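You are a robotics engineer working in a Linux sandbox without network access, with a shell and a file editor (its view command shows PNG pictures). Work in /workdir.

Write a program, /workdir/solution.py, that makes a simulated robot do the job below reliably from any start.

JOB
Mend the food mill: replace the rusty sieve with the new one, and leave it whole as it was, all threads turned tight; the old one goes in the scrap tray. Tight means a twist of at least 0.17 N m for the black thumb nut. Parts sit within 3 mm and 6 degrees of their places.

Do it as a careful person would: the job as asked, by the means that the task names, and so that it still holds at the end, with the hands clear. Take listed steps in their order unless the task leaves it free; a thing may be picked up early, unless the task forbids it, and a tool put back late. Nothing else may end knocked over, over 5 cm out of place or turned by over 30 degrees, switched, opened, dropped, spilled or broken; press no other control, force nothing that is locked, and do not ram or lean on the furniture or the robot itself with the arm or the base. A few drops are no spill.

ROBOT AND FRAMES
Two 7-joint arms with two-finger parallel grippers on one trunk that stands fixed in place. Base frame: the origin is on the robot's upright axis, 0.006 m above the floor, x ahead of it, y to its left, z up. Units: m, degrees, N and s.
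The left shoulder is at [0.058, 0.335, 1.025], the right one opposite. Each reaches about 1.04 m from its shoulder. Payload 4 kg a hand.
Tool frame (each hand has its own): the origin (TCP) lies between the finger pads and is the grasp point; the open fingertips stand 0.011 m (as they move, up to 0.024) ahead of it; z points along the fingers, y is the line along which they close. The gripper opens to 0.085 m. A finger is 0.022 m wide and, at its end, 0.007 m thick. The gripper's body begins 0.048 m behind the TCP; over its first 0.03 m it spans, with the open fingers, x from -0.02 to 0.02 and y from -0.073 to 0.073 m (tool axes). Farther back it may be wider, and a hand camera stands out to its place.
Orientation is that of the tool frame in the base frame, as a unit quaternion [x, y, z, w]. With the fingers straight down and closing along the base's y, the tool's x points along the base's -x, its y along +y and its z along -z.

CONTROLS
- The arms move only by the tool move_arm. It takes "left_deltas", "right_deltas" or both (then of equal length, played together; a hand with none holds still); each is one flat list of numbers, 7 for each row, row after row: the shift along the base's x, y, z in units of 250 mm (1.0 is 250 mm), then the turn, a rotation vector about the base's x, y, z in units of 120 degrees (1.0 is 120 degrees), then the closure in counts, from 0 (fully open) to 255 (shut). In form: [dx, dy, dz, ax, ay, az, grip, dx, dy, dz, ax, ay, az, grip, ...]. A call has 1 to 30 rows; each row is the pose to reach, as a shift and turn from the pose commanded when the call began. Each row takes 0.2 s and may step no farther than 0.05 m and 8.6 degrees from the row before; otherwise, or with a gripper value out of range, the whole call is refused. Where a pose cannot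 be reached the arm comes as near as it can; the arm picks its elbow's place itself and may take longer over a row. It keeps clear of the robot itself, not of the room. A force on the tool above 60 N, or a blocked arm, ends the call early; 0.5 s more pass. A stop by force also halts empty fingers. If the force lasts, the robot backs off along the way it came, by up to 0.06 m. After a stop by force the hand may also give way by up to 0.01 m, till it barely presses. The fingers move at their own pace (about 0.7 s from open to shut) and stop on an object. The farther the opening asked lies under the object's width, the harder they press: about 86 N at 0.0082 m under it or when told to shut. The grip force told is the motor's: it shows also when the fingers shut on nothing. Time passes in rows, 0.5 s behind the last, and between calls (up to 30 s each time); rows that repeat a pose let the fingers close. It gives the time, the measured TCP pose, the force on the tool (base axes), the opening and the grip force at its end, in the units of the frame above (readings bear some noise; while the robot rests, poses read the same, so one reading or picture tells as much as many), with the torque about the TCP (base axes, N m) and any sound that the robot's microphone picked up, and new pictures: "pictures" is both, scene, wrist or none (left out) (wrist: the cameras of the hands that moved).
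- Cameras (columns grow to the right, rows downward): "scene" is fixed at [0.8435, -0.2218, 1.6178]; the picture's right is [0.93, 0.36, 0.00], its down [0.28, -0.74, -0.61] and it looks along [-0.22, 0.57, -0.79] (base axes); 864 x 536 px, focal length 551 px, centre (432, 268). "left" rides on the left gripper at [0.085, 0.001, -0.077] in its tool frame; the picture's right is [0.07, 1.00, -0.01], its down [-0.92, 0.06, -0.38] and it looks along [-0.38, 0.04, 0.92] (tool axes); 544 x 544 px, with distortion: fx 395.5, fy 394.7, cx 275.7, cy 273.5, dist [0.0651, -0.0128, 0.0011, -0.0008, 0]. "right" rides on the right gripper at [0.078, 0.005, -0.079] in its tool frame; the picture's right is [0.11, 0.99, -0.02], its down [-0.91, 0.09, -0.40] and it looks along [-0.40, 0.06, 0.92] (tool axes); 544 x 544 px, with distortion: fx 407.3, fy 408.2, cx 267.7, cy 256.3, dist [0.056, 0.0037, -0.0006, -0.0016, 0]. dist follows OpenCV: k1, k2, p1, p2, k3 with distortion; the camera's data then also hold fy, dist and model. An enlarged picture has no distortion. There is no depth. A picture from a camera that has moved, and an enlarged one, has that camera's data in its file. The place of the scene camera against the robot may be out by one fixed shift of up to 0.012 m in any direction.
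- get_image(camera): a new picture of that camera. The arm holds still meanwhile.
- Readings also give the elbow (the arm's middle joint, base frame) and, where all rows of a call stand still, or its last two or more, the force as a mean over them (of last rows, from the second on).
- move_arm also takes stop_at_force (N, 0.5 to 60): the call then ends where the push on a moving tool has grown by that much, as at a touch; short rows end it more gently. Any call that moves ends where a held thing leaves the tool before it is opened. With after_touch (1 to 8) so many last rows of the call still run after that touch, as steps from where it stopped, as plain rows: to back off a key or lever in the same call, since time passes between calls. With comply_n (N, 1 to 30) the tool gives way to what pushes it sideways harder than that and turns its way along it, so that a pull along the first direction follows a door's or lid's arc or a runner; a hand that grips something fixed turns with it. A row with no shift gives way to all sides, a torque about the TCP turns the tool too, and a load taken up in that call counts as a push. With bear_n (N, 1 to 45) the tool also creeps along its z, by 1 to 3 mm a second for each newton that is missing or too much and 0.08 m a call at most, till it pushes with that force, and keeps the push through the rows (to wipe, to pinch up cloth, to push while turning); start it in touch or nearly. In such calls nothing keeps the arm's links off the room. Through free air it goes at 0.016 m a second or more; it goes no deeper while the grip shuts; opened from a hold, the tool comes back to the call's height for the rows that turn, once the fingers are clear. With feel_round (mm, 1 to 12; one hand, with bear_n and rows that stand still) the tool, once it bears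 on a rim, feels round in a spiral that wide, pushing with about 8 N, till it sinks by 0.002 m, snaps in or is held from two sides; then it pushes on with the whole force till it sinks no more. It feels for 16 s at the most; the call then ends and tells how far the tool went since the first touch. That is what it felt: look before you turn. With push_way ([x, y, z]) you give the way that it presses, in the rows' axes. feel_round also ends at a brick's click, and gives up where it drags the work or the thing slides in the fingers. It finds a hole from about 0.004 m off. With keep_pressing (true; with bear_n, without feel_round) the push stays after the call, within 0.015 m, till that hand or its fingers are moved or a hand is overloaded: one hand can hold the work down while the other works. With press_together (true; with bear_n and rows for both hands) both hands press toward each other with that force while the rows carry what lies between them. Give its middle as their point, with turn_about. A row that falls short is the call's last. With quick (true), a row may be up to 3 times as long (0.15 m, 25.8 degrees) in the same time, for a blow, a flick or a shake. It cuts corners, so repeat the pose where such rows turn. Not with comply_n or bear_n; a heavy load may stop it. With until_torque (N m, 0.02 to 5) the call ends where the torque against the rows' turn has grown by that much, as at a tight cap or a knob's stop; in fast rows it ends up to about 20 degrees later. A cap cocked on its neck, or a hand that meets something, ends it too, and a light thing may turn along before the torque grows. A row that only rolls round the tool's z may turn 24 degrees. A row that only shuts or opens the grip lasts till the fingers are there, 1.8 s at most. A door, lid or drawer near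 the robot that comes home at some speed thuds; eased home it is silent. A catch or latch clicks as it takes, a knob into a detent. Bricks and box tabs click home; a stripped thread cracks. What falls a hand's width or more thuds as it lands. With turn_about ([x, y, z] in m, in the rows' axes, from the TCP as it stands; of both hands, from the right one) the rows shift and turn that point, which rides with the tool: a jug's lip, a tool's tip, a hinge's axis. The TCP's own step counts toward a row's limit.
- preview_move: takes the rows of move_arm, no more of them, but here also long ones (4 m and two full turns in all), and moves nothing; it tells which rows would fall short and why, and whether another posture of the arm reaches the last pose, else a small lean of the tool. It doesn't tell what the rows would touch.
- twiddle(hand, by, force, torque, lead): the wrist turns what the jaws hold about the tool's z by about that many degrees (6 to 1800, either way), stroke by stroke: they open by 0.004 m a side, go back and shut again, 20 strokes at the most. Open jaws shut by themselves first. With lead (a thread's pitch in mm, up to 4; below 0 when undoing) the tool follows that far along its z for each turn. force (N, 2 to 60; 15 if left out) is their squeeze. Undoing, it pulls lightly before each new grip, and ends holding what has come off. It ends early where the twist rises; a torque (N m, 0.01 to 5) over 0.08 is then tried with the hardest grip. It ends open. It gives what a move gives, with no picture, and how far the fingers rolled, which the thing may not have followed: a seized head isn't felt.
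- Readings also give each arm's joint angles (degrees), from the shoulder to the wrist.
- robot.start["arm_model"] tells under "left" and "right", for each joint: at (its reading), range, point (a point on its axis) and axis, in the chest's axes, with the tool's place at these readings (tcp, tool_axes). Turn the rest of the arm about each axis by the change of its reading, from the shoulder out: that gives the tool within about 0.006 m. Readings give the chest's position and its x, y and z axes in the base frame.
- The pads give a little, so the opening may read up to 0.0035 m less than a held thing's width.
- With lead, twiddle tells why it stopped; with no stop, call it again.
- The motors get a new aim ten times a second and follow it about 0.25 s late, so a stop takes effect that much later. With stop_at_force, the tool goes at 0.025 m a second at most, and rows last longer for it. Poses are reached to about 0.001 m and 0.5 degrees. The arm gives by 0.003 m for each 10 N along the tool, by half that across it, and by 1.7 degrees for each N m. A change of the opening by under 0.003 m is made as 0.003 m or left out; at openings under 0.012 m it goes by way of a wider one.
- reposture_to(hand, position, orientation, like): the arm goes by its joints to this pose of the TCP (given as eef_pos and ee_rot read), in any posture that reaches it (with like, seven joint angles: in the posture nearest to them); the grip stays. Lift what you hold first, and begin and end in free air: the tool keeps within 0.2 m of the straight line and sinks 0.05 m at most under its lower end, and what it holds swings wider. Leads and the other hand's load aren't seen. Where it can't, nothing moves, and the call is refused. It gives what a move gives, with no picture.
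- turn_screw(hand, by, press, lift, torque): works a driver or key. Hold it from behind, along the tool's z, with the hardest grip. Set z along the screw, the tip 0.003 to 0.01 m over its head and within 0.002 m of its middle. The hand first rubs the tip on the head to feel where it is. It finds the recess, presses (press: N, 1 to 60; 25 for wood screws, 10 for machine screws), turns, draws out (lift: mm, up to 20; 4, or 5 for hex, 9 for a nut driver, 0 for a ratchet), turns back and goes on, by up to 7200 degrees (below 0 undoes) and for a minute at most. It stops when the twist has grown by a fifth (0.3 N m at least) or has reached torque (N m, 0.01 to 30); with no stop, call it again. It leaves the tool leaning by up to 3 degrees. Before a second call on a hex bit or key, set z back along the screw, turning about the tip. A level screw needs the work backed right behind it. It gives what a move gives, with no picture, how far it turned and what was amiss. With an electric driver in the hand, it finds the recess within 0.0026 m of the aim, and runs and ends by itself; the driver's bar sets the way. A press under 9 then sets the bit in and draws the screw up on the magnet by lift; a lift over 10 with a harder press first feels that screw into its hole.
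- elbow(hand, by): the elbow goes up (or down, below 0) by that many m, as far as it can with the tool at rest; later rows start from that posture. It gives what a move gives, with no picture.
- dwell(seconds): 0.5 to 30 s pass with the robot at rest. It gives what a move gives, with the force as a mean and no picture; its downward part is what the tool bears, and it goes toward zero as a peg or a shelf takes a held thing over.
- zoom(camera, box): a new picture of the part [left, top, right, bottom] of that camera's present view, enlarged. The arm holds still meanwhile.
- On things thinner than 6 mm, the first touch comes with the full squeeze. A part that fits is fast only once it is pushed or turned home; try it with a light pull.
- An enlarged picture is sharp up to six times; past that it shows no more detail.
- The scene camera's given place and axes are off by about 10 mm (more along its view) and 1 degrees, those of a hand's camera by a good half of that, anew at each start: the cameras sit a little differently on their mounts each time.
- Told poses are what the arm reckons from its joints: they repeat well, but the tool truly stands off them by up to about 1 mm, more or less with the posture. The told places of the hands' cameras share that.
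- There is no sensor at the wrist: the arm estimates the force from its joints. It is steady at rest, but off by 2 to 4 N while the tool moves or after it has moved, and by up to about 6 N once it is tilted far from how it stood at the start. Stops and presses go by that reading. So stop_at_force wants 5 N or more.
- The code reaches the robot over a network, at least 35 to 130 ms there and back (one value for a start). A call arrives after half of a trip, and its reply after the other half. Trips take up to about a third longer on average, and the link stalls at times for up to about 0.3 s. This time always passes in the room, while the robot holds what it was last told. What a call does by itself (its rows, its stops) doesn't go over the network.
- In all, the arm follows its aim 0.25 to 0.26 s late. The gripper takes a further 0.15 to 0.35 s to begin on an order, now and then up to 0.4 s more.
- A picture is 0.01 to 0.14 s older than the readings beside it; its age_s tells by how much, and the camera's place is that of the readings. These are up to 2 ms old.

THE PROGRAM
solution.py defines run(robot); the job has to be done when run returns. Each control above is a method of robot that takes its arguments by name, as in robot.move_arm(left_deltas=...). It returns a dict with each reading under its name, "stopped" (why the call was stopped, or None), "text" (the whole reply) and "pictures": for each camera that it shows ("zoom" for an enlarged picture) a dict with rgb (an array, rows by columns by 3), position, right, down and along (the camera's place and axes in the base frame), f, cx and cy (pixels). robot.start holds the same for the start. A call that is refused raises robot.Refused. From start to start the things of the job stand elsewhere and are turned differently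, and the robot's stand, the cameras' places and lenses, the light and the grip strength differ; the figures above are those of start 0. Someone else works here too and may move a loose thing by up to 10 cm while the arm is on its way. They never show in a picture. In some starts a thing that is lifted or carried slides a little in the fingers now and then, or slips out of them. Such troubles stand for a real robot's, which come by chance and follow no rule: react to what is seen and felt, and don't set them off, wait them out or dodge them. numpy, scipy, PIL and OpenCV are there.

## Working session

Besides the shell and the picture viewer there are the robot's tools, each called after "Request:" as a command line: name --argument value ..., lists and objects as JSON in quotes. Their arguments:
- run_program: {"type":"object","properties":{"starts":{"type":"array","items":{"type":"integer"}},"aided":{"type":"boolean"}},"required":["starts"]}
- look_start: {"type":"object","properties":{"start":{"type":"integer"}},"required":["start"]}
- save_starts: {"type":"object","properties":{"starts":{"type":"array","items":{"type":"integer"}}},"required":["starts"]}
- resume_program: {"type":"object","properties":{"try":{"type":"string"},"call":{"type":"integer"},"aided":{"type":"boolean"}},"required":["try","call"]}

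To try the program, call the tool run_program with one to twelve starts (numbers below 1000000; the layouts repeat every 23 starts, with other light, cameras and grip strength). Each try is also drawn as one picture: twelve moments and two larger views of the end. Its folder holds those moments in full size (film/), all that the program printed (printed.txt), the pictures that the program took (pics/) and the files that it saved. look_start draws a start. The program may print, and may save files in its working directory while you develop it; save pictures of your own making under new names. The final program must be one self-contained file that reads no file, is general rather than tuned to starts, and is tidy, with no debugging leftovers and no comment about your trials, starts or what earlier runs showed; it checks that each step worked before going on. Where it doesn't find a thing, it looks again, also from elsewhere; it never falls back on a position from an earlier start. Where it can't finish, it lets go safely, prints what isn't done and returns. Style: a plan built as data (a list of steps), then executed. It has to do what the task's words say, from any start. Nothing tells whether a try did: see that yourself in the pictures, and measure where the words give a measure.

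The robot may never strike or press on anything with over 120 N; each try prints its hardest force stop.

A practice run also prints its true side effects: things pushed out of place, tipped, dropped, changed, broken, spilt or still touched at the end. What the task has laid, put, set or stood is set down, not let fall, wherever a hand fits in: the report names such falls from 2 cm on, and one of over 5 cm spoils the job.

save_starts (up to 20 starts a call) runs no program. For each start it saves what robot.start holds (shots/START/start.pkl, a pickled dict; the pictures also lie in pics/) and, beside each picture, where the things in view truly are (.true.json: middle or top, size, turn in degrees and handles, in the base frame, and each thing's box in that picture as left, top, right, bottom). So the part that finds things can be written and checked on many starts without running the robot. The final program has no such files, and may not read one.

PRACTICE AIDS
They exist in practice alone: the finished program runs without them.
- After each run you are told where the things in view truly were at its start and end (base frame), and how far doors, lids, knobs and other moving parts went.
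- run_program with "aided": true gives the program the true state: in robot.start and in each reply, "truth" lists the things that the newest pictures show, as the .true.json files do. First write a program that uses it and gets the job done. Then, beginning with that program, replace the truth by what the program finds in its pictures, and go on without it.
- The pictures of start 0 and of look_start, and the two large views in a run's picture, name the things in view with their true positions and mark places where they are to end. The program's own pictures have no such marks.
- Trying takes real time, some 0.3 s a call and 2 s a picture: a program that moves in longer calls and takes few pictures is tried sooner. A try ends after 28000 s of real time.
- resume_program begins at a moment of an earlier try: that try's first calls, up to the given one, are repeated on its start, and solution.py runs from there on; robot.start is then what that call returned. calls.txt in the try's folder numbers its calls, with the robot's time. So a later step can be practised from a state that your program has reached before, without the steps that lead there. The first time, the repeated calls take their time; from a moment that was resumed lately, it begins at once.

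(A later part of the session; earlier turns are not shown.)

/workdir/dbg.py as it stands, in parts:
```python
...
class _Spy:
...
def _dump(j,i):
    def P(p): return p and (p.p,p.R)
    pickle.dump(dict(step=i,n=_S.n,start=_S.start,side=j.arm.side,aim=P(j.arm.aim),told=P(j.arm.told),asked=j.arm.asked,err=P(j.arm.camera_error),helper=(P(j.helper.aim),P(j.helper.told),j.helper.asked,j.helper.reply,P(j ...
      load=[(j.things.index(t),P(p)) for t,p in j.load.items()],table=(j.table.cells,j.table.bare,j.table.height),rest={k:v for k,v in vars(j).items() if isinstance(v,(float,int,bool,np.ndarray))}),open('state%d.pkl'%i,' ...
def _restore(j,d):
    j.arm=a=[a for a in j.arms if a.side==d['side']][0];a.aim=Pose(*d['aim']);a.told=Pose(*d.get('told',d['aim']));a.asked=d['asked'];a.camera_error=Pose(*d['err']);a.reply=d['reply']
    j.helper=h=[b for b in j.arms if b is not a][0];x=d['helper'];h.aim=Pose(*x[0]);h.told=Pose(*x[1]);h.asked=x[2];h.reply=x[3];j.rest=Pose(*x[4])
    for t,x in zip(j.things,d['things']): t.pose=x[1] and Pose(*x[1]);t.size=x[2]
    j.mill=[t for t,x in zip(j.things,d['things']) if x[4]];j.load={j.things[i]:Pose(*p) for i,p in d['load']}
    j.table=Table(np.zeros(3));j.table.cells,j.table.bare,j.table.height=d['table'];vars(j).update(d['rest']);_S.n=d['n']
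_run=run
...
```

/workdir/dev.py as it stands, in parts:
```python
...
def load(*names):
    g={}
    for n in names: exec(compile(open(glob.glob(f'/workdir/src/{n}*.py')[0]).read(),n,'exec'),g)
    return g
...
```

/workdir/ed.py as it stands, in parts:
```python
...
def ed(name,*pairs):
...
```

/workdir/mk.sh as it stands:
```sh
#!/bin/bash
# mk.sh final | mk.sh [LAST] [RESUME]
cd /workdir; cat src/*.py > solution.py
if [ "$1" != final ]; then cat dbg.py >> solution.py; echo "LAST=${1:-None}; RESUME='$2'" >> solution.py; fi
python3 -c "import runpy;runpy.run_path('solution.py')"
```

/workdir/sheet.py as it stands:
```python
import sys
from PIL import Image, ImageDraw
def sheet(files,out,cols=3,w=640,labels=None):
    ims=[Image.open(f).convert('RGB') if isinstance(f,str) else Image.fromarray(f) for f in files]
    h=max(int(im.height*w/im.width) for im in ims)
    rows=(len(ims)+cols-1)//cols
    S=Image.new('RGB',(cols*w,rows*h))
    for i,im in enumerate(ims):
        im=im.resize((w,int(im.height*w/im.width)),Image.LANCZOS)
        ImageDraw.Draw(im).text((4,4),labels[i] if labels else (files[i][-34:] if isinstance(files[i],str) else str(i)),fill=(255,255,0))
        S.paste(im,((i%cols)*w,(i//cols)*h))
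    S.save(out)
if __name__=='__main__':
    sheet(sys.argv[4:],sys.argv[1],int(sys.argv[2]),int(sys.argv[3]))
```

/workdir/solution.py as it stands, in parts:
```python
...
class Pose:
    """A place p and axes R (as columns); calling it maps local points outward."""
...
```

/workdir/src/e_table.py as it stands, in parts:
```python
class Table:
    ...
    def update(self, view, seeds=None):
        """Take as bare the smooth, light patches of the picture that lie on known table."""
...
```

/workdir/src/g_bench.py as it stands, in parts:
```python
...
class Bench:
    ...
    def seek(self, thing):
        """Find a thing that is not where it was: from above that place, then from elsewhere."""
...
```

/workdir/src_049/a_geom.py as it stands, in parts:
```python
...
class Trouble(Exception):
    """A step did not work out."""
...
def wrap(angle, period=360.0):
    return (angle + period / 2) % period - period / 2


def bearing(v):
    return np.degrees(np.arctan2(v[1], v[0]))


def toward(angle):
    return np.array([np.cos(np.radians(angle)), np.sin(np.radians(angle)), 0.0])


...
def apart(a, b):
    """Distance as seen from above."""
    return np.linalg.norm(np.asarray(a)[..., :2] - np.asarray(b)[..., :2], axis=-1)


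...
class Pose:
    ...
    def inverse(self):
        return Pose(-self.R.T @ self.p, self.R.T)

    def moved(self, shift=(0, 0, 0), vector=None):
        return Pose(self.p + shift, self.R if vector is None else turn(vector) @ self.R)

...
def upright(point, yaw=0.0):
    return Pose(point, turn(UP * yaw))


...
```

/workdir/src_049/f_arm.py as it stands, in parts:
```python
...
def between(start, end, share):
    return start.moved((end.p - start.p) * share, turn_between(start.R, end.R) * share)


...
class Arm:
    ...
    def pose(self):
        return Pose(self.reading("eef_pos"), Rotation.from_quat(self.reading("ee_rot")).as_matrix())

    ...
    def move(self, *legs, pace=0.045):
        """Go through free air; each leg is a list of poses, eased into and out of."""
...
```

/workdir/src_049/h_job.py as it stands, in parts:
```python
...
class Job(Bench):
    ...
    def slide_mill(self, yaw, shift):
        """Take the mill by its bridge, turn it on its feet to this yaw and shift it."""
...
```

```bash
cd /workdir && grep -E "STEP|seen bowl" runs/049_start147/log.txt | head -30 | cut -c1-150; echo; grep -E "STEP|seen bowl|twist" runs/050_start147/log.txt | cut -c1-150; python3 -c "
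import pickle;print(pickle.load(open('runs/049_start147/state13.pkl','rb'))['rest'])"
```

```text
0 0 STEP 0 find the mill real 0 mem 103
10 37   seen bowl (662.1 571.8 729.9) yaw -33.6 tilt 0.0 size 0.939 share 0.89
10 37 STEP 1 turn the mill's handle to the robot real 33 mem 301
13 45   seen bowl (662.0 571.6 729.9) yaw -33.7 tilt 0.0 size 0.939 share 0.90
20 57   seen bowl (661.7 572.7 729.9) yaw 39.7 tilt 0.0 size 0.939 share 0.92
20 57 STEP 2 find the new sieve and the scrap tray real 54 mem 302
35 88 STEP 2 find the new sieve and the scrap tray real 79 mem 302
45 107 STEP 3 hold the mill by its handle real 94 mem 302
48 111   seen bowl (661.4 572.5 729.9) yaw 39.8 tilt 0.0 size 0.939 share 0.94
51 117   seen bowl (661.4 572.5 729.9) yaw 39.8 tilt 0.0 size 0.939 share 0.94
54 124 STEP 4 take off the first thumb nut real 108 mem 302
57 129   seen bowl (660.9 573.4 729.9) yaw 40.0 tilt 0.0 size 0.939 share 0.91
118 272 STEP 5 take off the second thumb nut real 499 mem 302
120 280   seen bowl (659.7 576.6 729.9) yaw 40.5 tilt 0.0 size 0.939 share 0.80
186 441 STEP 6 let go of the handle real 962 mem 302
188 448 STEP 7 lift out the crank, bridge and paddle real 967 mem 302
191 452   seen bowl (658.9 575.7 729.9) yaw 40.7 tilt 0.0 size 0.939 share 0.88
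203 472 STEP 8 put the rusty sieve in the scrap tray real 991 mem 302
209 485   seen bowl (659.0 575.6 729.9) yaw 40.7 tilt 0.0 size 0.939 share 0.99
221 509 STEP 9 lay the new sieve in the bowl real 1018 mem 302
229 523   seen bowl (659.1 575.8 729.9) yaw 40.6 tilt 0.0 size 0.939 share 0.76
235 532 STEP 10 put back the crank, bridge and paddle real 1037 mem 302
243 549   seen bowl (658.9 575.7 729.9) yaw 40.7 tilt 0.0 size 0.939 share 0.75
247 558 STEP 11 turn the crank clear of the studs real 1059 mem 302
249 559   seen bowl (659.1 575.7 729.9) yaw 40.7 tilt 0.0 size 0.939 share 0.91
249 559 STEP 12 hold the mill by its handle again real 1062 mem 302
252 564   seen bowl (658.8 575.8 729.9) yaw 40.7 tilt 0.0 size 0.939 share 0.90
255 569   seen bowl (658.8 575.5 729.9) yaw 40.7 tilt 0.0 size 0.939 share 0.89
258 576 STEP 13 screw the second thumb nut tight real 1076 mem 302
267 592 STEP 13 screw the second thumb nut tight real 1112 mem 302

258 576 STEP 13 screw the second thumb nut tight real 0 mem 107
267 593 STEP 13 screw the second thumb nut tight real 39 mem 195
279 620   seen bowl (657.1 578.9 729.9) yaw 41.6 tilt 0.0 size 0.939 share 0.82
304 691   twist 0.00 z 2.2
308 700   twist -0.03 z 1.5
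312 715   twist 0.00 z 0.8
316 730   twist -0.00 z 0.1
320 742   twist -0.05 z -0.6
325 755   twist 0.47 z -1.2
328 761   seen bowl (656.2 579.0 729.9) yaw 41.8 tilt 0.0 size 0.939 share 0.87
328 761 STEP 14 screw the first thumb nut tight real 431 mem 234
335 778   seen bowl (655.0 580.3 729.9) yaw 42.1 tilt 0.0 size 0.939 share 0.77
359 853   twist -0.01 z 2.4
363 866   twist -0.05 z 1.7
367 878   twist 0.00 z 1.0
371 891   twist 0.00 z 0.3
376 906   twist 0.38 z -0.4
380 914   seen bowl (654.4 580.1 729.9) yaw 41.9 tilt 0.0 size 0.939 share 0.85
380 914 STEP 15 let go of the handle again real 757 mem 237
382 921 STEP 16 turn the mill back as it stood real 763 mem 237
385 926   seen bowl (654.7 580.5 729.9) yaw 41.9 tilt 0.0 size 0.939 share 0.87
392 938   seen bowl (654.8 578.6 729.9) yaw -33.3 tilt 0.0 size 0.939 share 0.92
392 938 STEP 17 turn the crank back as it stood real 793 mem 237
395 942   seen bowl (654.4 578.8 729.9) yaw -33.1 tilt 0.0 size 0.939 share 0.94
404 957   seen bowl (654.8 578.4 729.9) yaw -33.2 tilt 0.0 size 0.939 share 0.92
404 957 STEP 18 stand clear real 812 mem 237
{'mishaps': 0, 'first_yaw': np.float64(-33.64599649026167), 'crank_turn': np.float64(-0.004180321732818015), 'drawn': array([-0.00030904,  0.00103498,  0.        ])}
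```

```bash
cd /workdir && grep -n "barred" src/*.py | head; cat > e1.py <<'EOF'
from ed import ed
ed('h_','''        self.first_yaw = 0.0              # of the mill as it was found
''','''        self.home = None                  # the pose in which the mill is to be left
''',
'''        self.drawn = np.zeros(3)          # how far the hand has shifted the mill
''','',
'''        self.first_yaw, self.drawn = self.bowl.pose.yaw, np.zeros(3)
        self.crank_turn = self.crank.pose.yaw - self.bowl.pose.yaw
''','''        self.home, self.crank_turn = self.bowl.pose, self.crank.pose.yaw - self.bowl.pose.yaw
''',
'''    def survey_table(self):
''','''    def seek(self, thing):
        """If someone else has moved the mill, it is to stay where they have put it."""
        before = self.bowl.pose.p
        super().seek(thing)
        self.home = self.home.moved(self.bowl.pose.p - before)

    def survey_table(self):
''',
'''        self.slide_mill(bearing(place), toward(bearing(place)) * away)
''','''        self.slide_mill(upright(place + toward(bearing(place)) * away, bearing(place)))
''',
'''        self.slide_mill(self.first_yaw, -self.drawn)
''','''        self.slide_mill(self.home)
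''',
'''    def slide_mill(self, yaw, shift):
        """Take the mill by its bridge, turn it on its feet to this yaw and shift it."""
''','''    def slide_mill(self, goal):
        """Take the mill by its bridge, and slide it on its feet to this pose."""
''',
'wrap(yaw - bowl.pose.yaw) / 2','wrap(goal.yaw - bowl.pose.yaw) / 2',
('        start, goal = bowl.pose, upright(','        arm.move(way, pace=0.005)'),
'''        hand = bowl.pose.inverse() * arm.aim
        way = [between(bowl.pose, goal, share) * hand for share in np.linspace(0, 1, 30)]
''',
('        self.drawn += ','    def hold_handle'),
'''        if abs(wrap(bowl.pose.yaw - goal.yaw)) > 4 or apart(bowl.pose.p, goal.p) > 0.01:
            raise Trouble("the mill has not gone with the hand")

''')
EOF
python3 e1.py; grep -n "drawn\|first_yaw" src/h_job.py; grep -n "^# ---" src/*.py; tail -5 src/c_view.py; tail -4 src/d_find.py; tail -4 src/b_models.py
```

```text
src/g_bench.py:38:        self.barred = []    # grasps at which the fingers have met something
src/g_bench.py:263:                           for other in self.barred if apart(tool.p, other.p) < 0.02)
src/g_bench.py:290:            self.barred.append(tool)
38:        """The scene's picture; then, with the arms drawn back, that of each camera."""
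131:        """The mill is also drawn into reach, as far as its feet stay well on the table."""
src/a_geom.py:30:# ---------------------------------------------------------------------------------- geometry
src/a_geom.py:109:# ------------------------------------------------------------------------------------ shapes
src/b_models.py:1:# ------------------------------------------------------------------------------------ models
src/c_view.py:1:# ---------------------------------------------------------------------------------- pictures
src/f_arm.py:1:# --------------------------------------------------------------------------------------- arm
src/g_bench.py:1:# ------------------------------------------------------------------------ finding and handling
src/h_job.py:1:# --------------------------------------------------------------------------------------- job
        confirmed[j] += ((worths > 0) & (np.abs(offsets) < 1.1)).any(1).sum()
        visible[j] += len(offsets)
    return x, visible, confirmed / np.maximum(visible, 12)


        view.error = error
    return things


                for x in (-half, half) for y in (-0.0005, thick)]), drawn=False))
    return Body(shapes, tool)
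```

```bash
cd /workdir && python3 - <<'EOF'
from ed import ed
def banner(t): return '# '+'-'*(len('# ---------------------------------------------------------------------------------- geometry')-3-len(t))+' '+t+'\n\n'
for f,t in(('src/d_find.py','locating things'),('src/e_table.py','table')):
    s=open(f).read()
    if not s.startswith('# --'): open(f,'w').write(banner(t)+s)
ed('dbg.py',"pickle.dump(dict(step=i,","pickle.dump(dict(step=i,home=P(j.home),",
 "vars(j).update(d['rest']);","vars(j).update(d['rest']);j.home=Pose(*d['home']) if 'home' in d else upright(j.bowl.pose.p-d['rest'].get('drawn',0),d['rest']['first_yaw']);")
EOF
./mk.sh final; awk 'length>100' solution.py; python3 -m pyflakes solution.py 2>&1 | head; wc -l solution.py; rm -rf src_051; cp -r src src_051; df -h /workdir | tail -1
```

```text
python3.13: No module named pyflakes
1869 solution.py
/dev/vda        252G  9.9G   72G  13% /
```

Request:
run_program --starts '[161,162,164,165,166,167,168,169,170,171]'

```text
start 161: the program ran to its end; ended at 870 s after 366 calls; force stops 0; side effects: none; picture: runs/051_start161/film.png
truly, at the start (base frame, m): food mill bowl middle [0.586, 0.601, 0.761], turned -56.0 degrees; new sieve middle [0.718, 0.376, 0.725], turned 21.0 degrees; mill paddle middle [0.616, 0.557, 0.774], turned -56.0 degrees; blue mill bridge middle [0.616, 0.557, 0.793], turned -56.0 degrees; black thumb nut middle [0.535, 0.502, 0.807], turned -56.0 degrees; black thumb nut middle [0.697, 0.612, 0.808], turned 162.0 degrees; mill crank middle [0.632, 0.534, 0.819], turned -56.0 degrees; rusty sieve middle [0.616, 0.557, 0.744], turned -56.0 degrees; scrap top [0.864, 0.178, 0.718], turned -36.0 degrees; tablecloth clip middle [0.636, -0.12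, 0.736], turned 39.0 degrees
truly, at the end (base frame, m): food mill bowl middle [0.585, 0.602, 0.761], turned -55.0 degrees; new sieve middle [0.615, 0.558, 0.744], turned -57.0 degrees; mill paddle middle [0.615, 0.557, 0.774], turned -55.0 degrees; blue mill bridge middle [0.615, 0.557, 0.793], turned -55.0 degrees; black thumb nut middle [0.536, 0.502, 0.807], turned 82.0 degrees; black thumb nut middle [0.696, 0.614, 0.807], turned -2.0 degrees; mill crank middle [0.631, 0.534, 0.819], turned -55.0 degrees; rusty sieve middle [0.864, 0.173, 0.73], turned 9.0 degrees; scrap top [0.864, 0.178, 0.718], turned -36.0 degrees
The mill is mended.

start 162: the program ran to its end; ended at 743 s after 323 calls; force stops 0; side effects: none; picture: runs/051_start162/film.png
truly, at the start (base frame, m): food mill bowl middle [0.547, 0.594, 0.761], turned -48.0 degrees; new sieve middle [0.675, 0.381, 0.725], turned -42.0 degrees; mill paddle middle [0.584, 0.553, 0.775], turned -48.0 degrees; blue mill bridge middle [0.583, 0.553, 0.795], turned -48.0 degrees; black thumb nut middle [0.508, 0.486, 0.811], turned -171.0 degrees; black thumb nut middle [0.659, 0.62, 0.81], turned -76.0 degrees; mill crank middle [0.603, 0.532, 0.821], turned -48.0 degrees; rusty sieve middle [0.583, 0.553, 0.744], turned -48.0 degrees; scrap top [0.834, 0.309, 0.717], turned -55.0 degrees
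truly, at the end (base frame, m): food mill bowl middle [0.546, 0.594, 0.761], turned -48.0 degrees; new sieve middle [0.583, 0.553, 0.744], turned -119.0 degrees; mill paddle middle [0.583, 0.553, 0.775], turned -47.0 degrees; blue mill bridge middle [0.583, 0.553, 0.795], turned -48.0 degrees; black thumb nut middle [0.509, 0.485, 0.809], turned 154.0 degrees; black thumb nut middle [0.658, 0.621, 0.809], turned 136.0 degrees; mill crank middle [0.602, 0.532, 0.822], turned -47.0 degrees; rusty sieve middle [0.834, 0.31, 0.729], turned 15.0 degrees; scrap top [0.834, 0.309, 0.717], turned -55.0 degrees
Trouble: the thumb nut does not go over its stud
The mill is mended.

start 164: the program ran to its end; ended at 1118 s after 434 calls; force stops 0; side effects: none; picture: runs/051_start164/film.png
truly, at the start (base frame, m): food mill bowl middle [0.519, 0.642, 0.775], turned -51.0 degrees; new sieve middle [0.715, 0.417, 0.74], turned -41.0 degrees; mill paddle middle [0.553, 0.6, 0.789], turned -51.0 degrees; blue mill bridge middle [0.553, 0.6, 0.808], turned -51.0 degrees; black thumb nut middle [0.476, 0.539, 0.822], turned -51.0 degrees; black thumb nut middle [0.629, 0.661, 0.823], turned -112.0 degrees; mill crank middle [0.57, 0.578, 0.834], turned -51.0 degrees; rusty sieve middle [0.553, 0.6, 0.759], turned -51.0 degrees; scrap top [0.818, 0.312, 0.733], turned -51.0 degrees; tablecloth clip middle [0.665, -0.03, 0.751], turned 50.0 degrees
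truly, at the end (base frame, m): food mill bowl middle [0.514, 0.642, 0.775], turned -50.0 degrees; new sieve middle [0.549, 0.602, 0.759], turned -114.0 degrees; mill paddle middle [0.549, 0.601, 0.789], turned -49.0 degrees; blue mill bridge middle [0.549, 0.601, 0.808], turned -50.0 degrees; black thumb nut middle [0.475, 0.537, 0.822], turned 144.0 degrees; black thumb nut middle [0.624, 0.664, 0.822], turned -20.0 degrees; mill crank middle [0.567, 0.58, 0.834], turned -49.0 degrees; rusty sieve middle [0.818, 0.313, 0.744], turned 16.0 degrees; scrap top [0.818, 0.312, 0.733], turned -51.0 degrees
Trouble: stopped in row 14 (left hand): the held thing left the tool; the commanded pose is now the measured one
Trouble: the thumb nut is out of reach
The mill is mended.

start 165: the program ran to its end; ended at 388 s after 158 calls; force stops 0; side effects: fm bowl hangs over the edge; picture: runs/051_start165/film.png
truly, at the start (base frame, m): food mill bowl middle [0.64, 0.483, 0.765], turned -38.0 degrees; new sieve middle [0.834, 0.307, 0.728], turned 34.0 degrees; mill paddle middle [0.684, 0.449, 0.779], turned -38.0 degrees; blue mill bridge middle [0.684, 0.449, 0.798], turned -38.0 degrees; black thumb nut middle [0.621, 0.37, 0.814], turned 24.0 degrees; black thumb nut middle [0.746, 0.528, 0.813], turned 83.0 degrees; mill crank middle [0.707, 0.431, 0.825], turned -38.0 degrees; rusty sieve middle [0.684, 0.449, 0.747], turned -38.0 degrees; scrap top [0.93, 0.048, 0.721], turned -68.0 degrees; tablecloth clip middle [0.668, -0.227, 0.739], turned 32.0 degrees; magazine middle [0.803, -0.514, 0.792], turned 26.0 degrees; magazine middle [0.807, -0.521, 0.802], turned 29.0 degrees; magazine middle [0.804, -0.501, 0.782], turned 45.0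 degrees; magazine middle [0.805, -0.501, 0.772], turned 19.0 degrees
truly, at the end (base frame, m): food mill bowl middle [0.636, 0.42, 0.765], turned 33.0 degrees; new sieve middle [0.834, 0.307, 0.728], turned 34.0 degrees; mill paddle middle [0.682, 0.451, 0.779], turned 33.0 degrees; blue mill bridge middle [0.683, 0.451, 0.798], turned 33.0 degrees; black thumb nut middle [0.433, 0.729, 0.726], turned -41.0 degrees; black thumb nut middle [0.613, 0.729, 0.726], turned -126.0 degrees; mill crank middle [0.706, 0.467, 0.825], turned 33.0 degrees; rusty sieve middle [0.681, 0.45, 0.747], turned 33.0 degrees; scrap top [0.93, 0.048, 0.721], turned -68.0 degrees
Trouble: there is no room on the table
Trouble: there is no room on the table
Trouble: there is no room on the table
Trouble: there is no room on the table
Trouble: there is no room on the table
Trouble: there is no room on the table
Not done: lift out the crank, bridge and paddle; put the rusty sieve in the scrap tray; lay the new sieve in the bowl; put back the crank, bridge and paddle; turn the crank clear of the studs; hold the mill by its handle again; screw the second thumb nut tight; screw the first thumb nut tight; let go of the handle again; turn the mill back as it stood; turn the crank back as it stood; stand clear

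start 166: the program ran to its end; ended at 852 s after 349 calls; force stops 0; side effects: none; picture: runs/051_start166/film.png
truly, at the start (base frame, m): food mill bowl middle [0.565, 0.65, 0.768], turned -60.0 degrees; new sieve middle [0.854, 0.436, 0.732], turned -70.0 degrees; mill paddle middle [0.591, 0.603, 0.781], turned -60.0 degrees; blue mill bridge middle [0.591, 0.603, 0.8], turned -60.0 degrees; black thumb nut middle [0.506, 0.555, 0.815], turned 169.0 degrees; black thumb nut middle [0.676, 0.652, 0.815], turned -113.0 degrees; mill crank middle [0.605, 0.579, 0.826], turned -60.0 degrees; rusty sieve middle [0.591, 0.603, 0.751], turned -60.0 degrees; scrap top [0.905, 0.285, 0.725], turned -40.0 degrees; tablecloth clip middle [0.703, -0.053, 0.743], turned 42.0 degrees
truly, at the end (base frame, m): food mill bowl middle [0.564, 0.652, 0.768], turned -60.0 degrees; new sieve middle [0.589, 0.606, 0.751], turned -154.0 degrees; mill paddle middle [0.59, 0.606, 0.781], turned -61.0 degrees; blue mill bridge middle [0.59, 0.605, 0.8], turned -60.0 degrees; black thumb nut middle [0.506, 0.557, 0.814], turned 92.0 degrees; black thumb nut middle [0.676, 0.655, 0.814], turned 142.0 degrees; mill crank middle [0.604, 0.581, 0.826], turned -61.0 degrees; rusty sieve middle [0.906, 0.286, 0.736], turned 14.0 degrees; scrap top [0.905, 0.285, 0.725], turned -40.0 degrees
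The mill is mended.

start 167: the program ran to its end; ended at 385 s after 162 calls; force stops 0; side effects: none; picture: runs/051_start167/film.png
truly, at the start (base frame, m): food mill bowl middle [0.589, 0.639, 0.759], turned -63.0 degrees; new sieve middle [0.785, 0.361, 0.722], turned -153.0 degrees; mill paddle middle [0.614, 0.589, 0.773], turned -63.0 degrees; blue mill bridge middle [0.614, 0.59, 0.793], turned -63.0 degrees; black thumb nut middle [0.523, 0.544, 0.808], turned 130.0 degrees; black thumb nut middle [0.705, 0.635, 0.808], turned 178.0 degrees; mill crank middle [0.627, 0.563, 0.819], turned -63.0 degrees; rusty sieve middle [0.614, 0.59, 0.741], turned -63.0 degrees; scrap top [0.89, 0.175, 0.714], turned -57.0 degrees; tablecloth clip middle [0.687, -0.137, 0.732], turned 40.0 degrees; magazine middle [0.869, -0.407, 0.795], turned 38.0 degrees; magazine middle [0.864, -0.4, 0.785], turned 34.0 degrees
truly, at the end (base frame, m): food mill bowl middle [0.571, 0.554, 0.759], turned 43.0 degrees; new sieve middle [0.785, 0.361, 0.722], turned -153.0 degrees; mill paddle middle [0.612, 0.593, 0.773], turned 43.0 degrees; blue mill bridge middle [0.612, 0.593, 0.793], turned 43.0 degrees; black thumb nut middle [0.634, 0.39, 0.72], turned -47.0 degrees; black thumb nut middle [0.365, 0.74, 0.72], turned -2.0 degrees; mill crank middle [0.634, 0.613, 0.819], turned 43.0 degrees; rusty sieve middle [0.612, 0.593, 0.741], turned 43.0 degrees; scrap top [0.89, 0.175, 0.714], turned -57.0 degrees
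Trouble: there is no room on the table
Trouble: there is no room on the table
Trouble: there is no room on the table
Trouble: there is no room on the table
Trouble: there is no room on the table
Trouble: there is no room on the table
Not done: lift out the crank, bridge and paddle; put the rusty sieve in the scrap tray; lay the new sieve in the bowl; put back the crank, bridge and paddle; turn the crank clear of the studs; hold the mill by its handle again; screw the second thumb nut tight; screw the first thumb nut tight; let go of the handle again; turn the mill back as it stood; turn the crank back as it stood; stand clear

start 168: the program ran to its end; ended at 763 s after 325 calls; force stops 0; side effects: none; picture: runs/051_start168/film.png
truly, at the start (base frame, m): food mill bowl middle [0.522, 0.619, 0.764], turned 8.0 degrees; new sieve middle [0.76, 0.403, 0.728], turned 60.0 degrees; mill paddle middle [0.576, 0.626, 0.778], turned 8.0 degrees; blue mill bridge middle [0.576, 0.626, 0.797], turned 8.0 degrees; black thumb nut middle [0.589, 0.528, 0.811], turned 111.0 degrees; black thumb nut middle [0.563, 0.725, 0.811], turned 8.0 degrees; mill crank middle [0.604, 0.63, 0.823], turned 8.0 degrees; rusty sieve middle [0.576, 0.626, 0.747], turned 8.0 degrees; scrap top [0.821, 0.219, 0.72], turned -44.0 degrees
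truly, at the end (base frame, m): food mill bowl middle [0.522, 0.619, 0.764], turned 8.0 degrees; new sieve middle [0.574, 0.626, 0.747], turned 46.0 degrees; mill paddle middle [0.575, 0.625, 0.778], turned 9.0 degrees; blue mill bridge middle [0.575, 0.626, 0.797], turned 8.0 degrees; black thumb nut middle [0.59, 0.528, 0.811], turned 99.0 degrees; black thumb nut middle [0.561, 0.724, 0.811], turned 0.0 degrees; mill crank middle [0.603, 0.63, 0.823], turned 9.0 degrees; rusty sieve middle [0.821, 0.219, 0.732], turned 10.0 degrees; scrap top [0.821, 0.219, 0.72], turned -44.0 degrees
The mill is mended.

start 169: the program ran to its end; ended at 830 s after 358 calls; force stops 0; side effects: none; picture: runs/051_start169/film.png
truly, at the start (base frame, m): food mill bowl middle [0.602, 0.541, 0.77], turned -37.0 degrees; new sieve middle [0.793, 0.368, 0.732], turned 150.0 degrees; mill paddle middle [0.648, 0.506, 0.784], turned -37.0 degrees; blue mill bridge middle [0.648, 0.507, 0.805], turned -37.0 degrees; black thumb nut middle [0.584, 0.424, 0.821], turned -86.0 degrees; black thumb nut middle [0.711, 0.59, 0.82], turned 61.0 degrees; mill crank middle [0.672, 0.488, 0.832], turned -37.0 degrees; rusty sieve middle [0.648, 0.507, 0.752], turned -37.0 degrees; scrap top [0.952, 0.095, 0.724], turned -56.0 degrees; tablecloth clip middle [0.695, -0.182, 0.742], turned 35.0 degrees; magazine middle [0.845, -0.461, 0.795], turned 29.0 degrees; magazine middle [0.849, -0.469, 0.805], turned 32.0 degrees; magazine middle [0.845, -0.448, 0.785], turned 48.0 degrees; magazine middle [0.846, -0.449, 0.775], turned 22.0 degrees
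truly, at the end (base frame, m): food mill bowl middle [0.601, 0.542, 0.77], turned -36.0 degrees; new sieve middle [0.647, 0.508, 0.752], turned 88.0 degrees; mill paddle middle [0.647, 0.509, 0.784], turned -35.0 degrees; blue mill bridge middle [0.648, 0.508, 0.804], turned -36.0 degrees; black thumb nut middle [0.586, 0.424, 0.819], turned 152.0 degrees; black thumb nut middle [0.71, 0.592, 0.819], turned 98.0 degrees; mill crank middle [0.671, 0.491, 0.832], turned -35.0 degrees; rusty sieve middle [0.952, 0.095, 0.736], turned 5.0 degrees; scrap top [0.952, 0.095, 0.724], turned -56.0 degrees
Trouble: stopped in row 5 (left hand): the held thing left the tool; the commanded pose is now the measured one
The mill is mended.

start 170: the program ran to its end; ended at 875 s after 361 calls; force stops 0; side effects: none; picture: runs/051_start170/film.png
truly, at the start (base frame, m): food mill bowl middle [0.617, 0.602, 0.777], turned -33.0 degrees; new sieve middle [0.719, 0.34, 0.741], turned -36.0 degrees; mill paddle middle [0.662, 0.572, 0.79], turned -33.0 degrees; blue mill bridge middle [0.662, 0.572, 0.809], turned -33.0 degrees; black thumb nut middle [0.608, 0.49, 0.824], turned 127.0 degrees; black thumb nut middle [0.717, 0.654, 0.825], turned 54.0 degrees; mill crank middle [0.686, 0.557, 0.835], turned -33.0 degrees; rusty sieve middle [0.662, 0.572, 0.76], turned -33.0 degrees; scrap top [0.897, 0.104, 0.734], turned -57.0 degrees
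truly, at the end (base frame, m): food mill bowl middle [0.616, 0.602, 0.777], turned -34.0 degrees; new sieve middle [0.661, 0.572, 0.76], turned -89.0 degrees; mill paddle middle [0.662, 0.572, 0.79], turned -34.0 degrees; blue mill bridge middle [0.661, 0.572, 0.809], turned -33.0 degrees; black thumb nut middle [0.607, 0.49, 0.824], turned 113.0 degrees; black thumb nut middle [0.716, 0.654, 0.824], turned 138.0 degrees; mill crank middle [0.685, 0.556, 0.835], turned -34.0 degrees; rusty sieve middle [0.897, 0.105, 0.745], turned 3.0 degrees; scrap top [0.897, 0.104, 0.734], turned -57.0 degrees
The mill is mended.

start 171: the program ran to its end; ended at 678 s after 309 calls; force stops 0; side effects: fm bowl hangs over the edge; picture: runs/051_start171/film.png
truly, at the start (base frame, m): food mill bowl middle [0.499, 0.603, 0.762], turned -45.0 degrees; new sieve middle [0.724, 0.539, 0.725], turned -146.0 degrees; mill paddle middle [0.538, 0.563, 0.776], turned -45.0 degrees; blue mill bridge middle [0.538, 0.563, 0.797], turned -45.0 degrees; black thumb nut middle [0.465, 0.49, 0.812], turned -97.0 degrees; black thumb nut middle [0.612, 0.635, 0.813], turned -162.0 degrees; mill crank middle [0.559, 0.542, 0.824], turned -45.0 degrees; rusty sieve middle [0.538, 0.563, 0.745], turned -45.0 degrees; scrap top [0.814, 0.401, 0.717], turned -29.0 degrees
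truly, at the end (base frame, m): food mill bowl middle [0.493, 0.527, 0.762], turned 47.0 degrees; new sieve middle [0.532, 0.568, 0.745], turned -137.0 degrees; mill paddle middle [0.533, 0.568, 0.776], turned 57.0 degrees; blue mill bridge middle [0.533, 0.568, 0.797], turned 47.0 degrees; black thumb nut middle [0.532, 0.569, 0.835], turned -153.0 degrees; black thumb nut middle [0.278, 0.732, 0.723], turned 119.0 degrees; mill crank middle [0.549, 0.593, 0.824], turned 57.0 degrees; rusty sieve middle [0.814, 0.401, 0.729], turned 25.0 degrees; scrap top [0.814, 0.401, 0.717], turned -29.0 degrees
Trouble: stopped in row 4 (left hand): the held thing left the tool; the commanded pose is now the measured one
Trouble: the thumb nut does not go over its stud
Trouble: the thumb nut does not go over its stud
Trouble: the thumb nut does not go over its stud
Trouble: the thumb nut does not go over its stud
Trouble: the thumb nut does not go over its stud
Trouble: the thumb nut does not go over its stud
Not done: screw the second thumb nut tight; screw the first thumb nut tight; let go of the handle again; turn the mill back as it stood; turn the crank back as it stood; stand clear
```

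View /workdir/runs/051_start171/film.png

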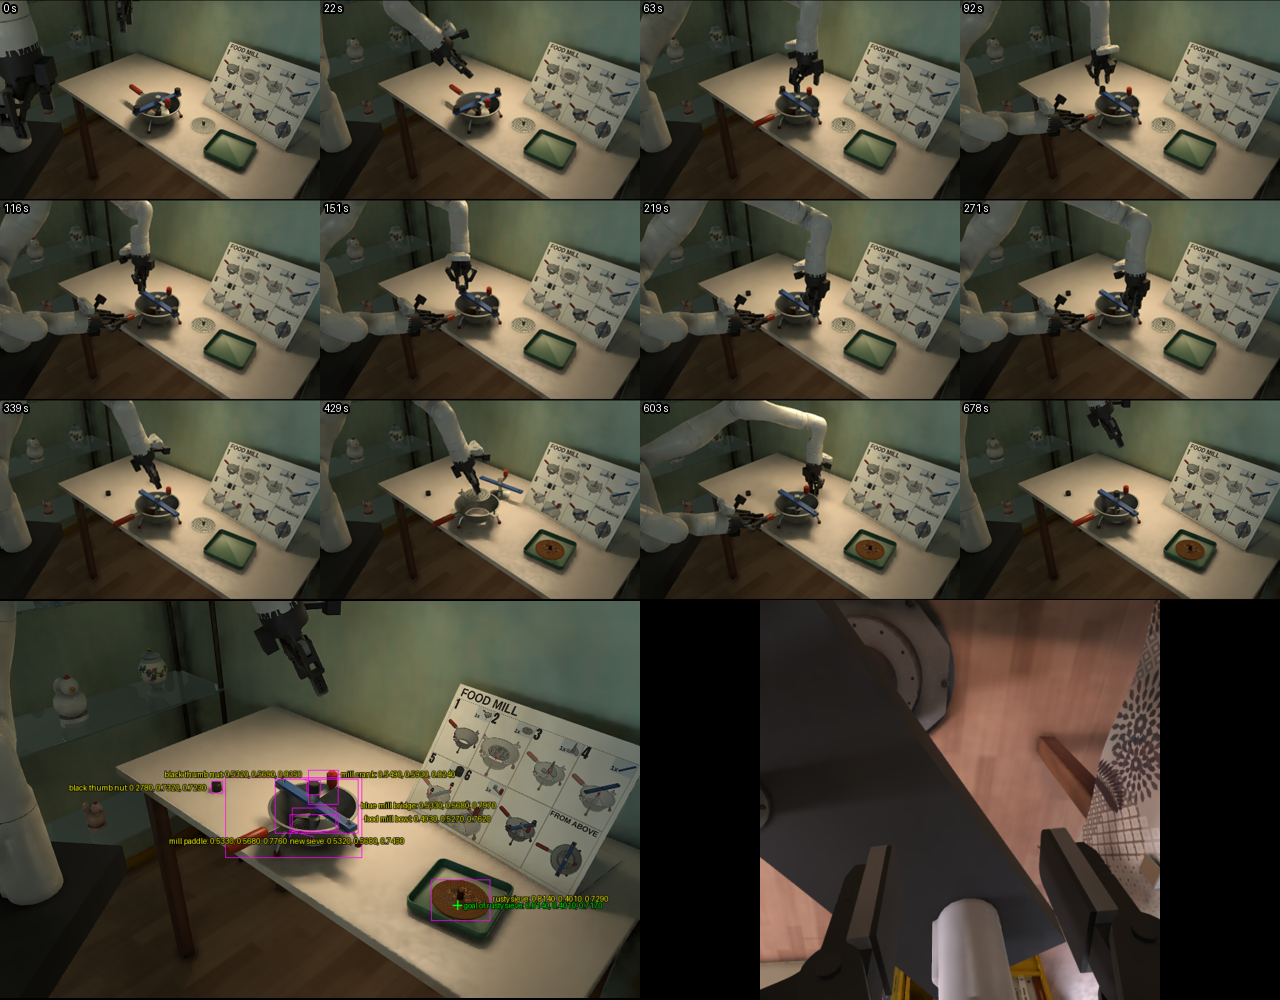

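```bash
cd /workdir && ls runs/051_start171/ runs/051_start171/pics | tr '\n' ' '; sed -n 215,275p runs/051_start171/calls.txt | cut -c1-150
```

```text
runs/051_start171/: calls.txt film film.png pics printed.txt solution.py  runs/051_start171/pics: 000_left.json 000_left.png 000_right.json 000_right.png 000_scene.json 000_scene.png 001_scene.json 001_scene.png 006_zoom.json 006_zoom.png 009_zoom.json 009_zoom.png 012_zoom.json 012_zoom.png 015_zoom.json 015_zoom.png 019_zoom.json 019_zoom.png 028_zoom.json 028_zoom.png 033_zoom.json 033_zoom.png 037_zoom.json 037_zoom.png 041_zoom.json 041_zoom.png 049_zoom.json 049_zoom.png 097_zoom.json 097_zoom.png 099_zoom.json 099_zoom.png 103_zoom.json 103_zoom.png 109_zoom.json 109_zoom.png 112_zoom.json 112_zoom.png 160_zoom.json 160_zoom.png 162_zoom.json 162_zoom.png 166_zoom.json 166_zoom.png 172_zoom.json 172_zoom.png 178_zoom.json 178_zoom.png 188_zoom.json 188_zoom.png 192_zoom.json 192_zoom.png 198_zoom.json 198_zoom.png 205_zoom.json 205_zoom.png 208_zoom.json 208_zoom.png 211_zoom.json 211_zoom.png 217_zoom.json 217_zoom.png 224_zoom.json 224_zoom.png 227_zoom.json 227_zoom.png 233_zoom.json 233_zoom.png 239_zoom.json 239_zoom.png 242_zoom.json 242_zoom.png 248_zoom.json 248_zoom.png 250_zoom.json 250_zoom.png 252_zoom.json 252_zoom.png 254_zoom.json 254_zoom.png 257_zoom.json 257_zoom.png 259_zoom.json 259_zoom.png 261_zoom.json 261_zoom.png 263_zoom.json 263_zoom.png 266_zoom.json 266_zoom.png 268_zoom.json 268_zoom.png 270_zoom.json 270_zoom.png 276_zoom.json 276_zoom.png 280_zoom.json 280_zoom.png 283_zoom.json 283_zoom.png 289_zoom.json 289_zoom.png 295_zoom.json 295_zoom.png 300_zoom.json 300_zoom.png 305_zoom.json 305_zoom.png 311_zoom.json 311_zoom.png 317_zoom.json 317_zoom.png 322_zoom.json 322_zoom.png 327_zoom.json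 327_zoom.png 334_zoom.json 334_zoom.png 339_zoom.json 339_zoom.png 344_zoom.json 344_zoom.png 356_zoom.json 356_zoom.png 215 482.6 s move_arm
216 482.6 s zoom
217 491.0 s move_arm
218 491.1 s zoom
219 499.7 s move_arm
220 499.7 s zoom
221 506.2 s move_arm
222 506.3 s zoom
223 514.1 s move_arm
224 514.2 s zoom
225 521.2 s move_arm
226 521.2 s zoom
227 527.8 s move_arm
228 527.9 s zoom
229 530.7 s move_arm
230 533.3 s move_arm
231 534.4 s move_arm
232 536.5 s move_arm
233 537.4 s move_arm
234 537.5 s zoom
235 540.6 s move_arm
236 542.0 s move_arm
237 542.0 s zoom
238 546.8 s move_arm
239 547.7 s move_arm
240 547.8 s zoom
241 550.8 s move_arm
242 553.7 s move_arm
243 555.5 s move_arm
244 556.3 s move_arm
245 560.7 s move_arm
246 560.8 s zoom
247 562.5 s move_arm
248 564.8 s move_arm
249 566.0 s move_arm
250 571.8 s move_arm
251 571.8 s zoom
252 574.8 s move_arm
253 576.0 s move_arm
254 577.3 s move_arm
255 578.9 s move_arm
256 578.9 s zoom
257 581.9 s move_arm
258 583.0 s move_arm
259 585.1 s move_arm
260 591.7 s move_arm
261 591.8 s zoom
262 594.0 s move_arm
263 595.2 s move_arm
264 596.3 s move_arm
265 597.7 s move_arm
266 598.6 s move_arm
267 598.7 s zoom
268 600.4 s move_arm
269 602.7 s move_arm
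270 604.1 s move_arm
271 609.9 s move_arm
272 610.0 s zoom
273 612.8 s move_arm
274 614.0 s move_arm
275 616.1 s move_arm
```

```bash
cd /workdir && cat > pv.py <<'EOF'
import sys,cv2,glob
from sheet import sheet
c,w,run=int(sys.argv[1]),int(sys.argv[2]),sys.argv[3]
ns=sys.argv[4:]
sheet([cv2.imread(glob.glob(f'runs/{run}/pics/{int(n):03d}_*.png')[0])[...,::-1].copy() for n in ns],'v/a.jpg',c,w,ns)
EOF
python3 pv.py 5 320 051_start171 166 172 178 248 250 252 254 257 259 261 263 266 268 270 276 280 283 289 295 300
```

```text
(no output)
```

View /workdir/v/a.jpg

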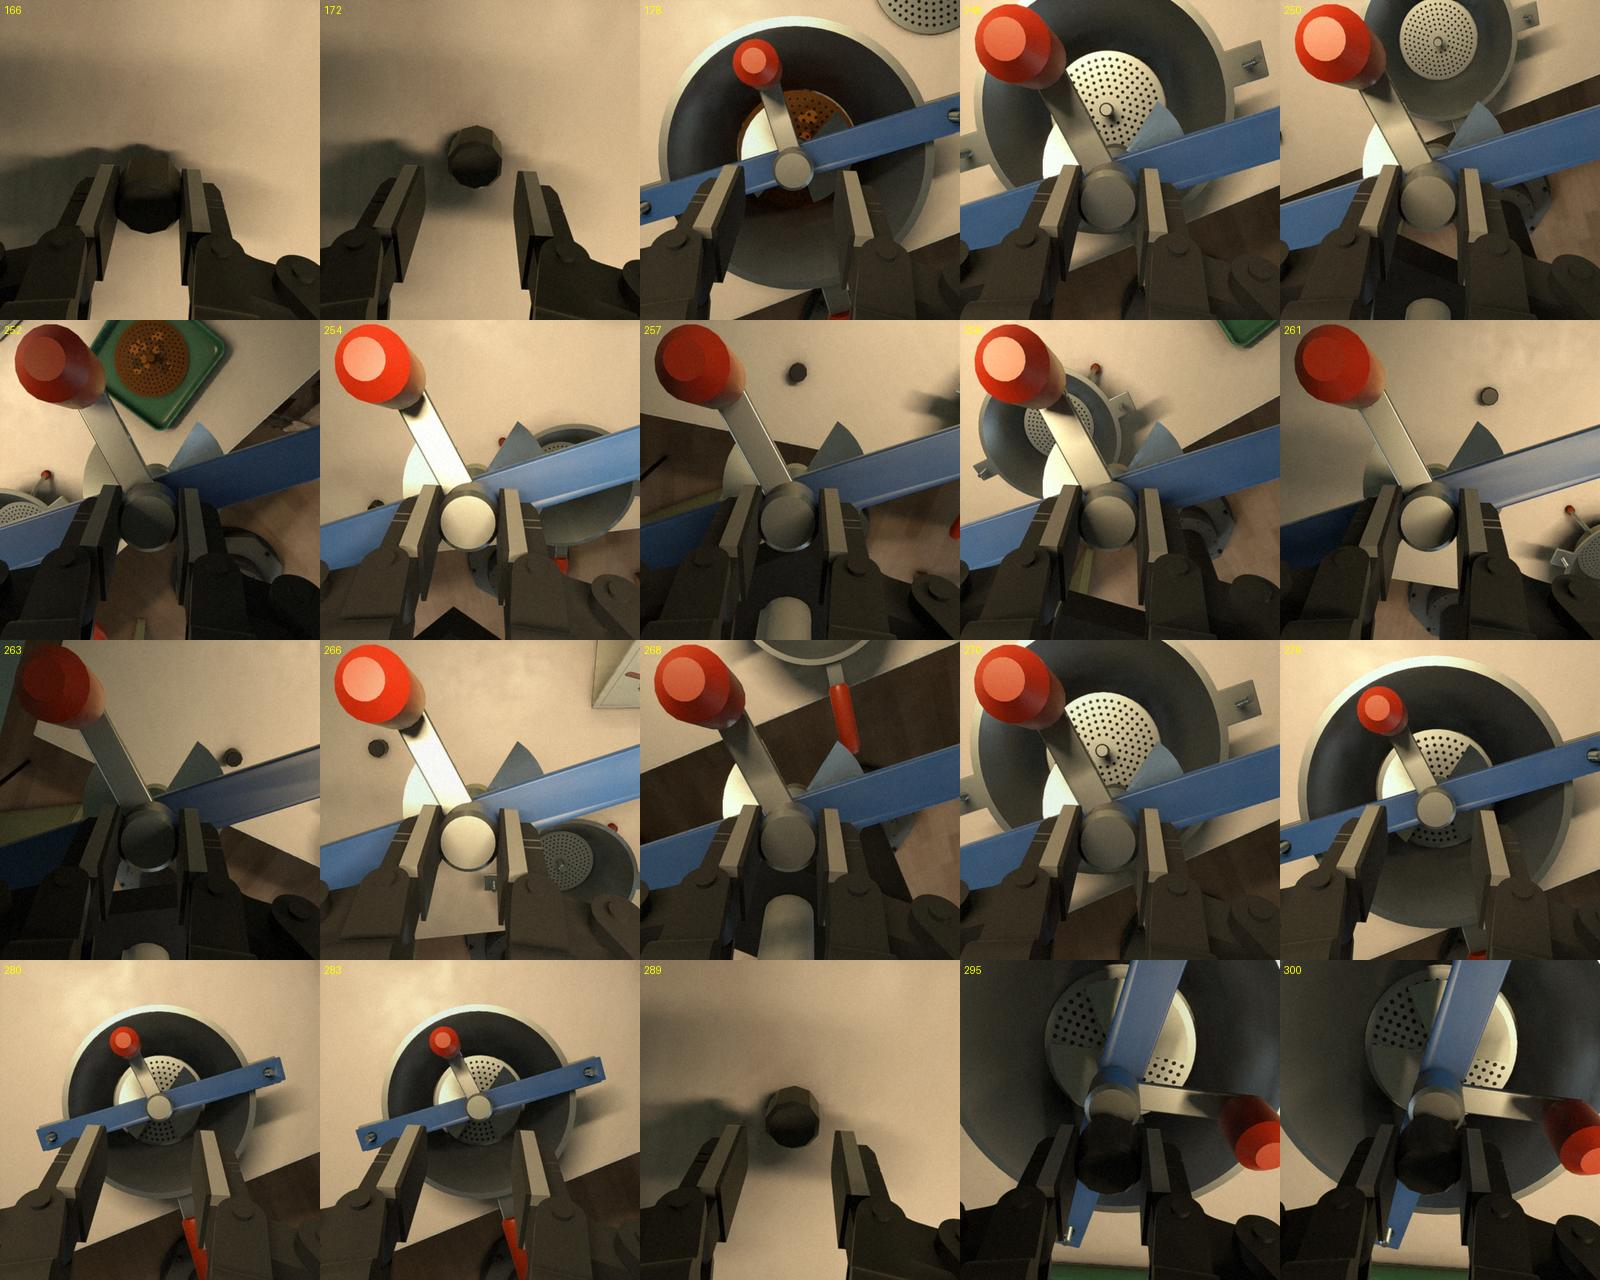

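```bash
cd /workdir && python3 pv.py 6 260 051_start171 178 188 192 198 205 208 211 217 224 227 233 239 242 248; sed -n 150,166p runs/051_start171/calls.txt | tr '\n' ';'
```

```text
150 351.9 s move_arm;151 353.7 s move_arm;152 355.4 s move_arm;153 355.4 s zoom;154 361.1 s move_arm;155 362.8 s move_arm;156 362.8 s zoom;157 365.0 s move_arm;158 367.3 s move_arm;159 368.7 s move_arm;160 370.2 s move_arm;161 374.9 s move_arm;162 374.9 s zoom;163 377.5 s move_arm;164 378.6 s move_arm;165 379.8 s move_arm;166 381.1 s move_arm;
```

View /workdir/v/a.jpg

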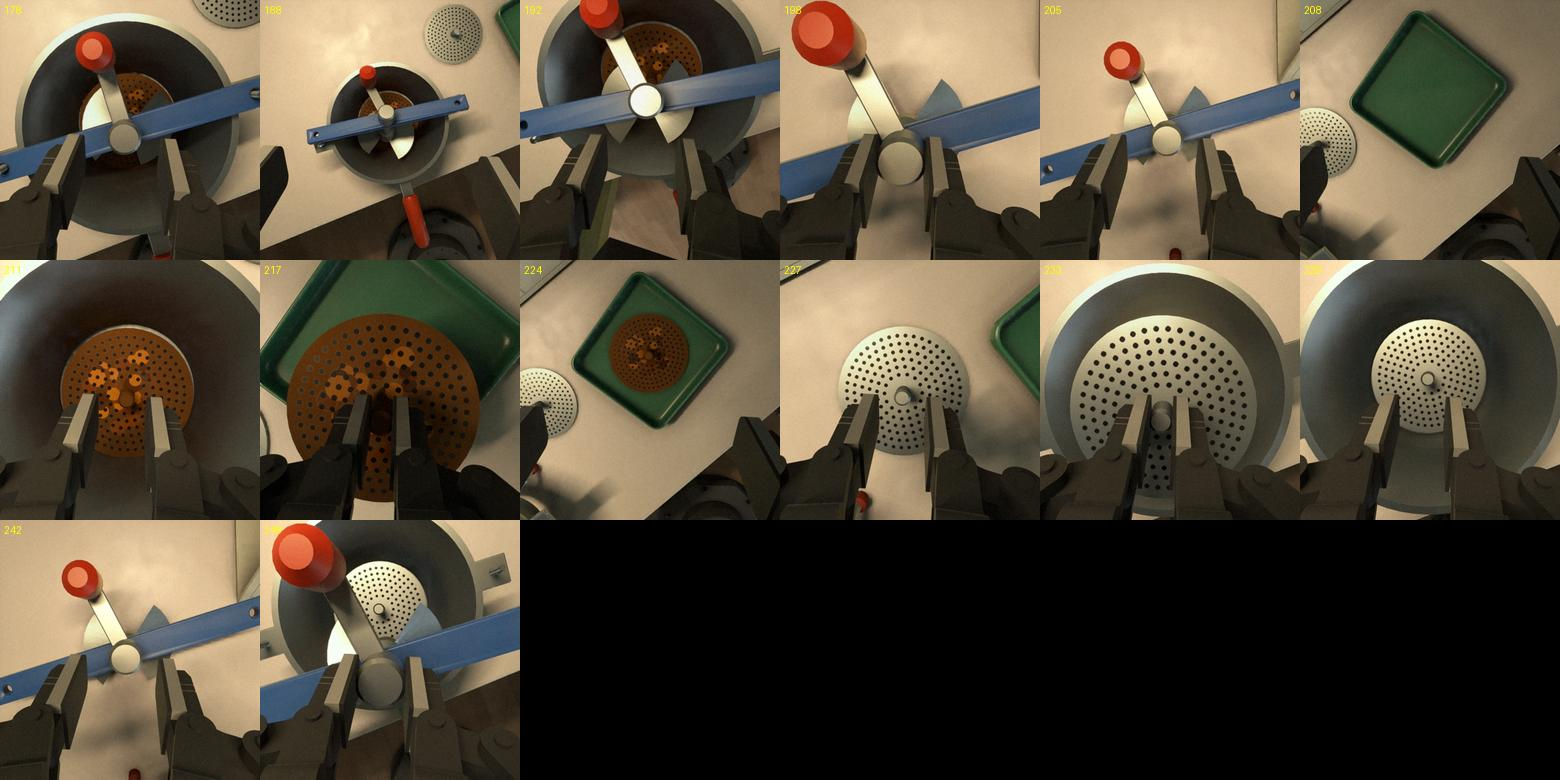

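```bash
cd /workdir && ./mk.sh None && diff -r src src_051 && echo same
```

```text
same
```

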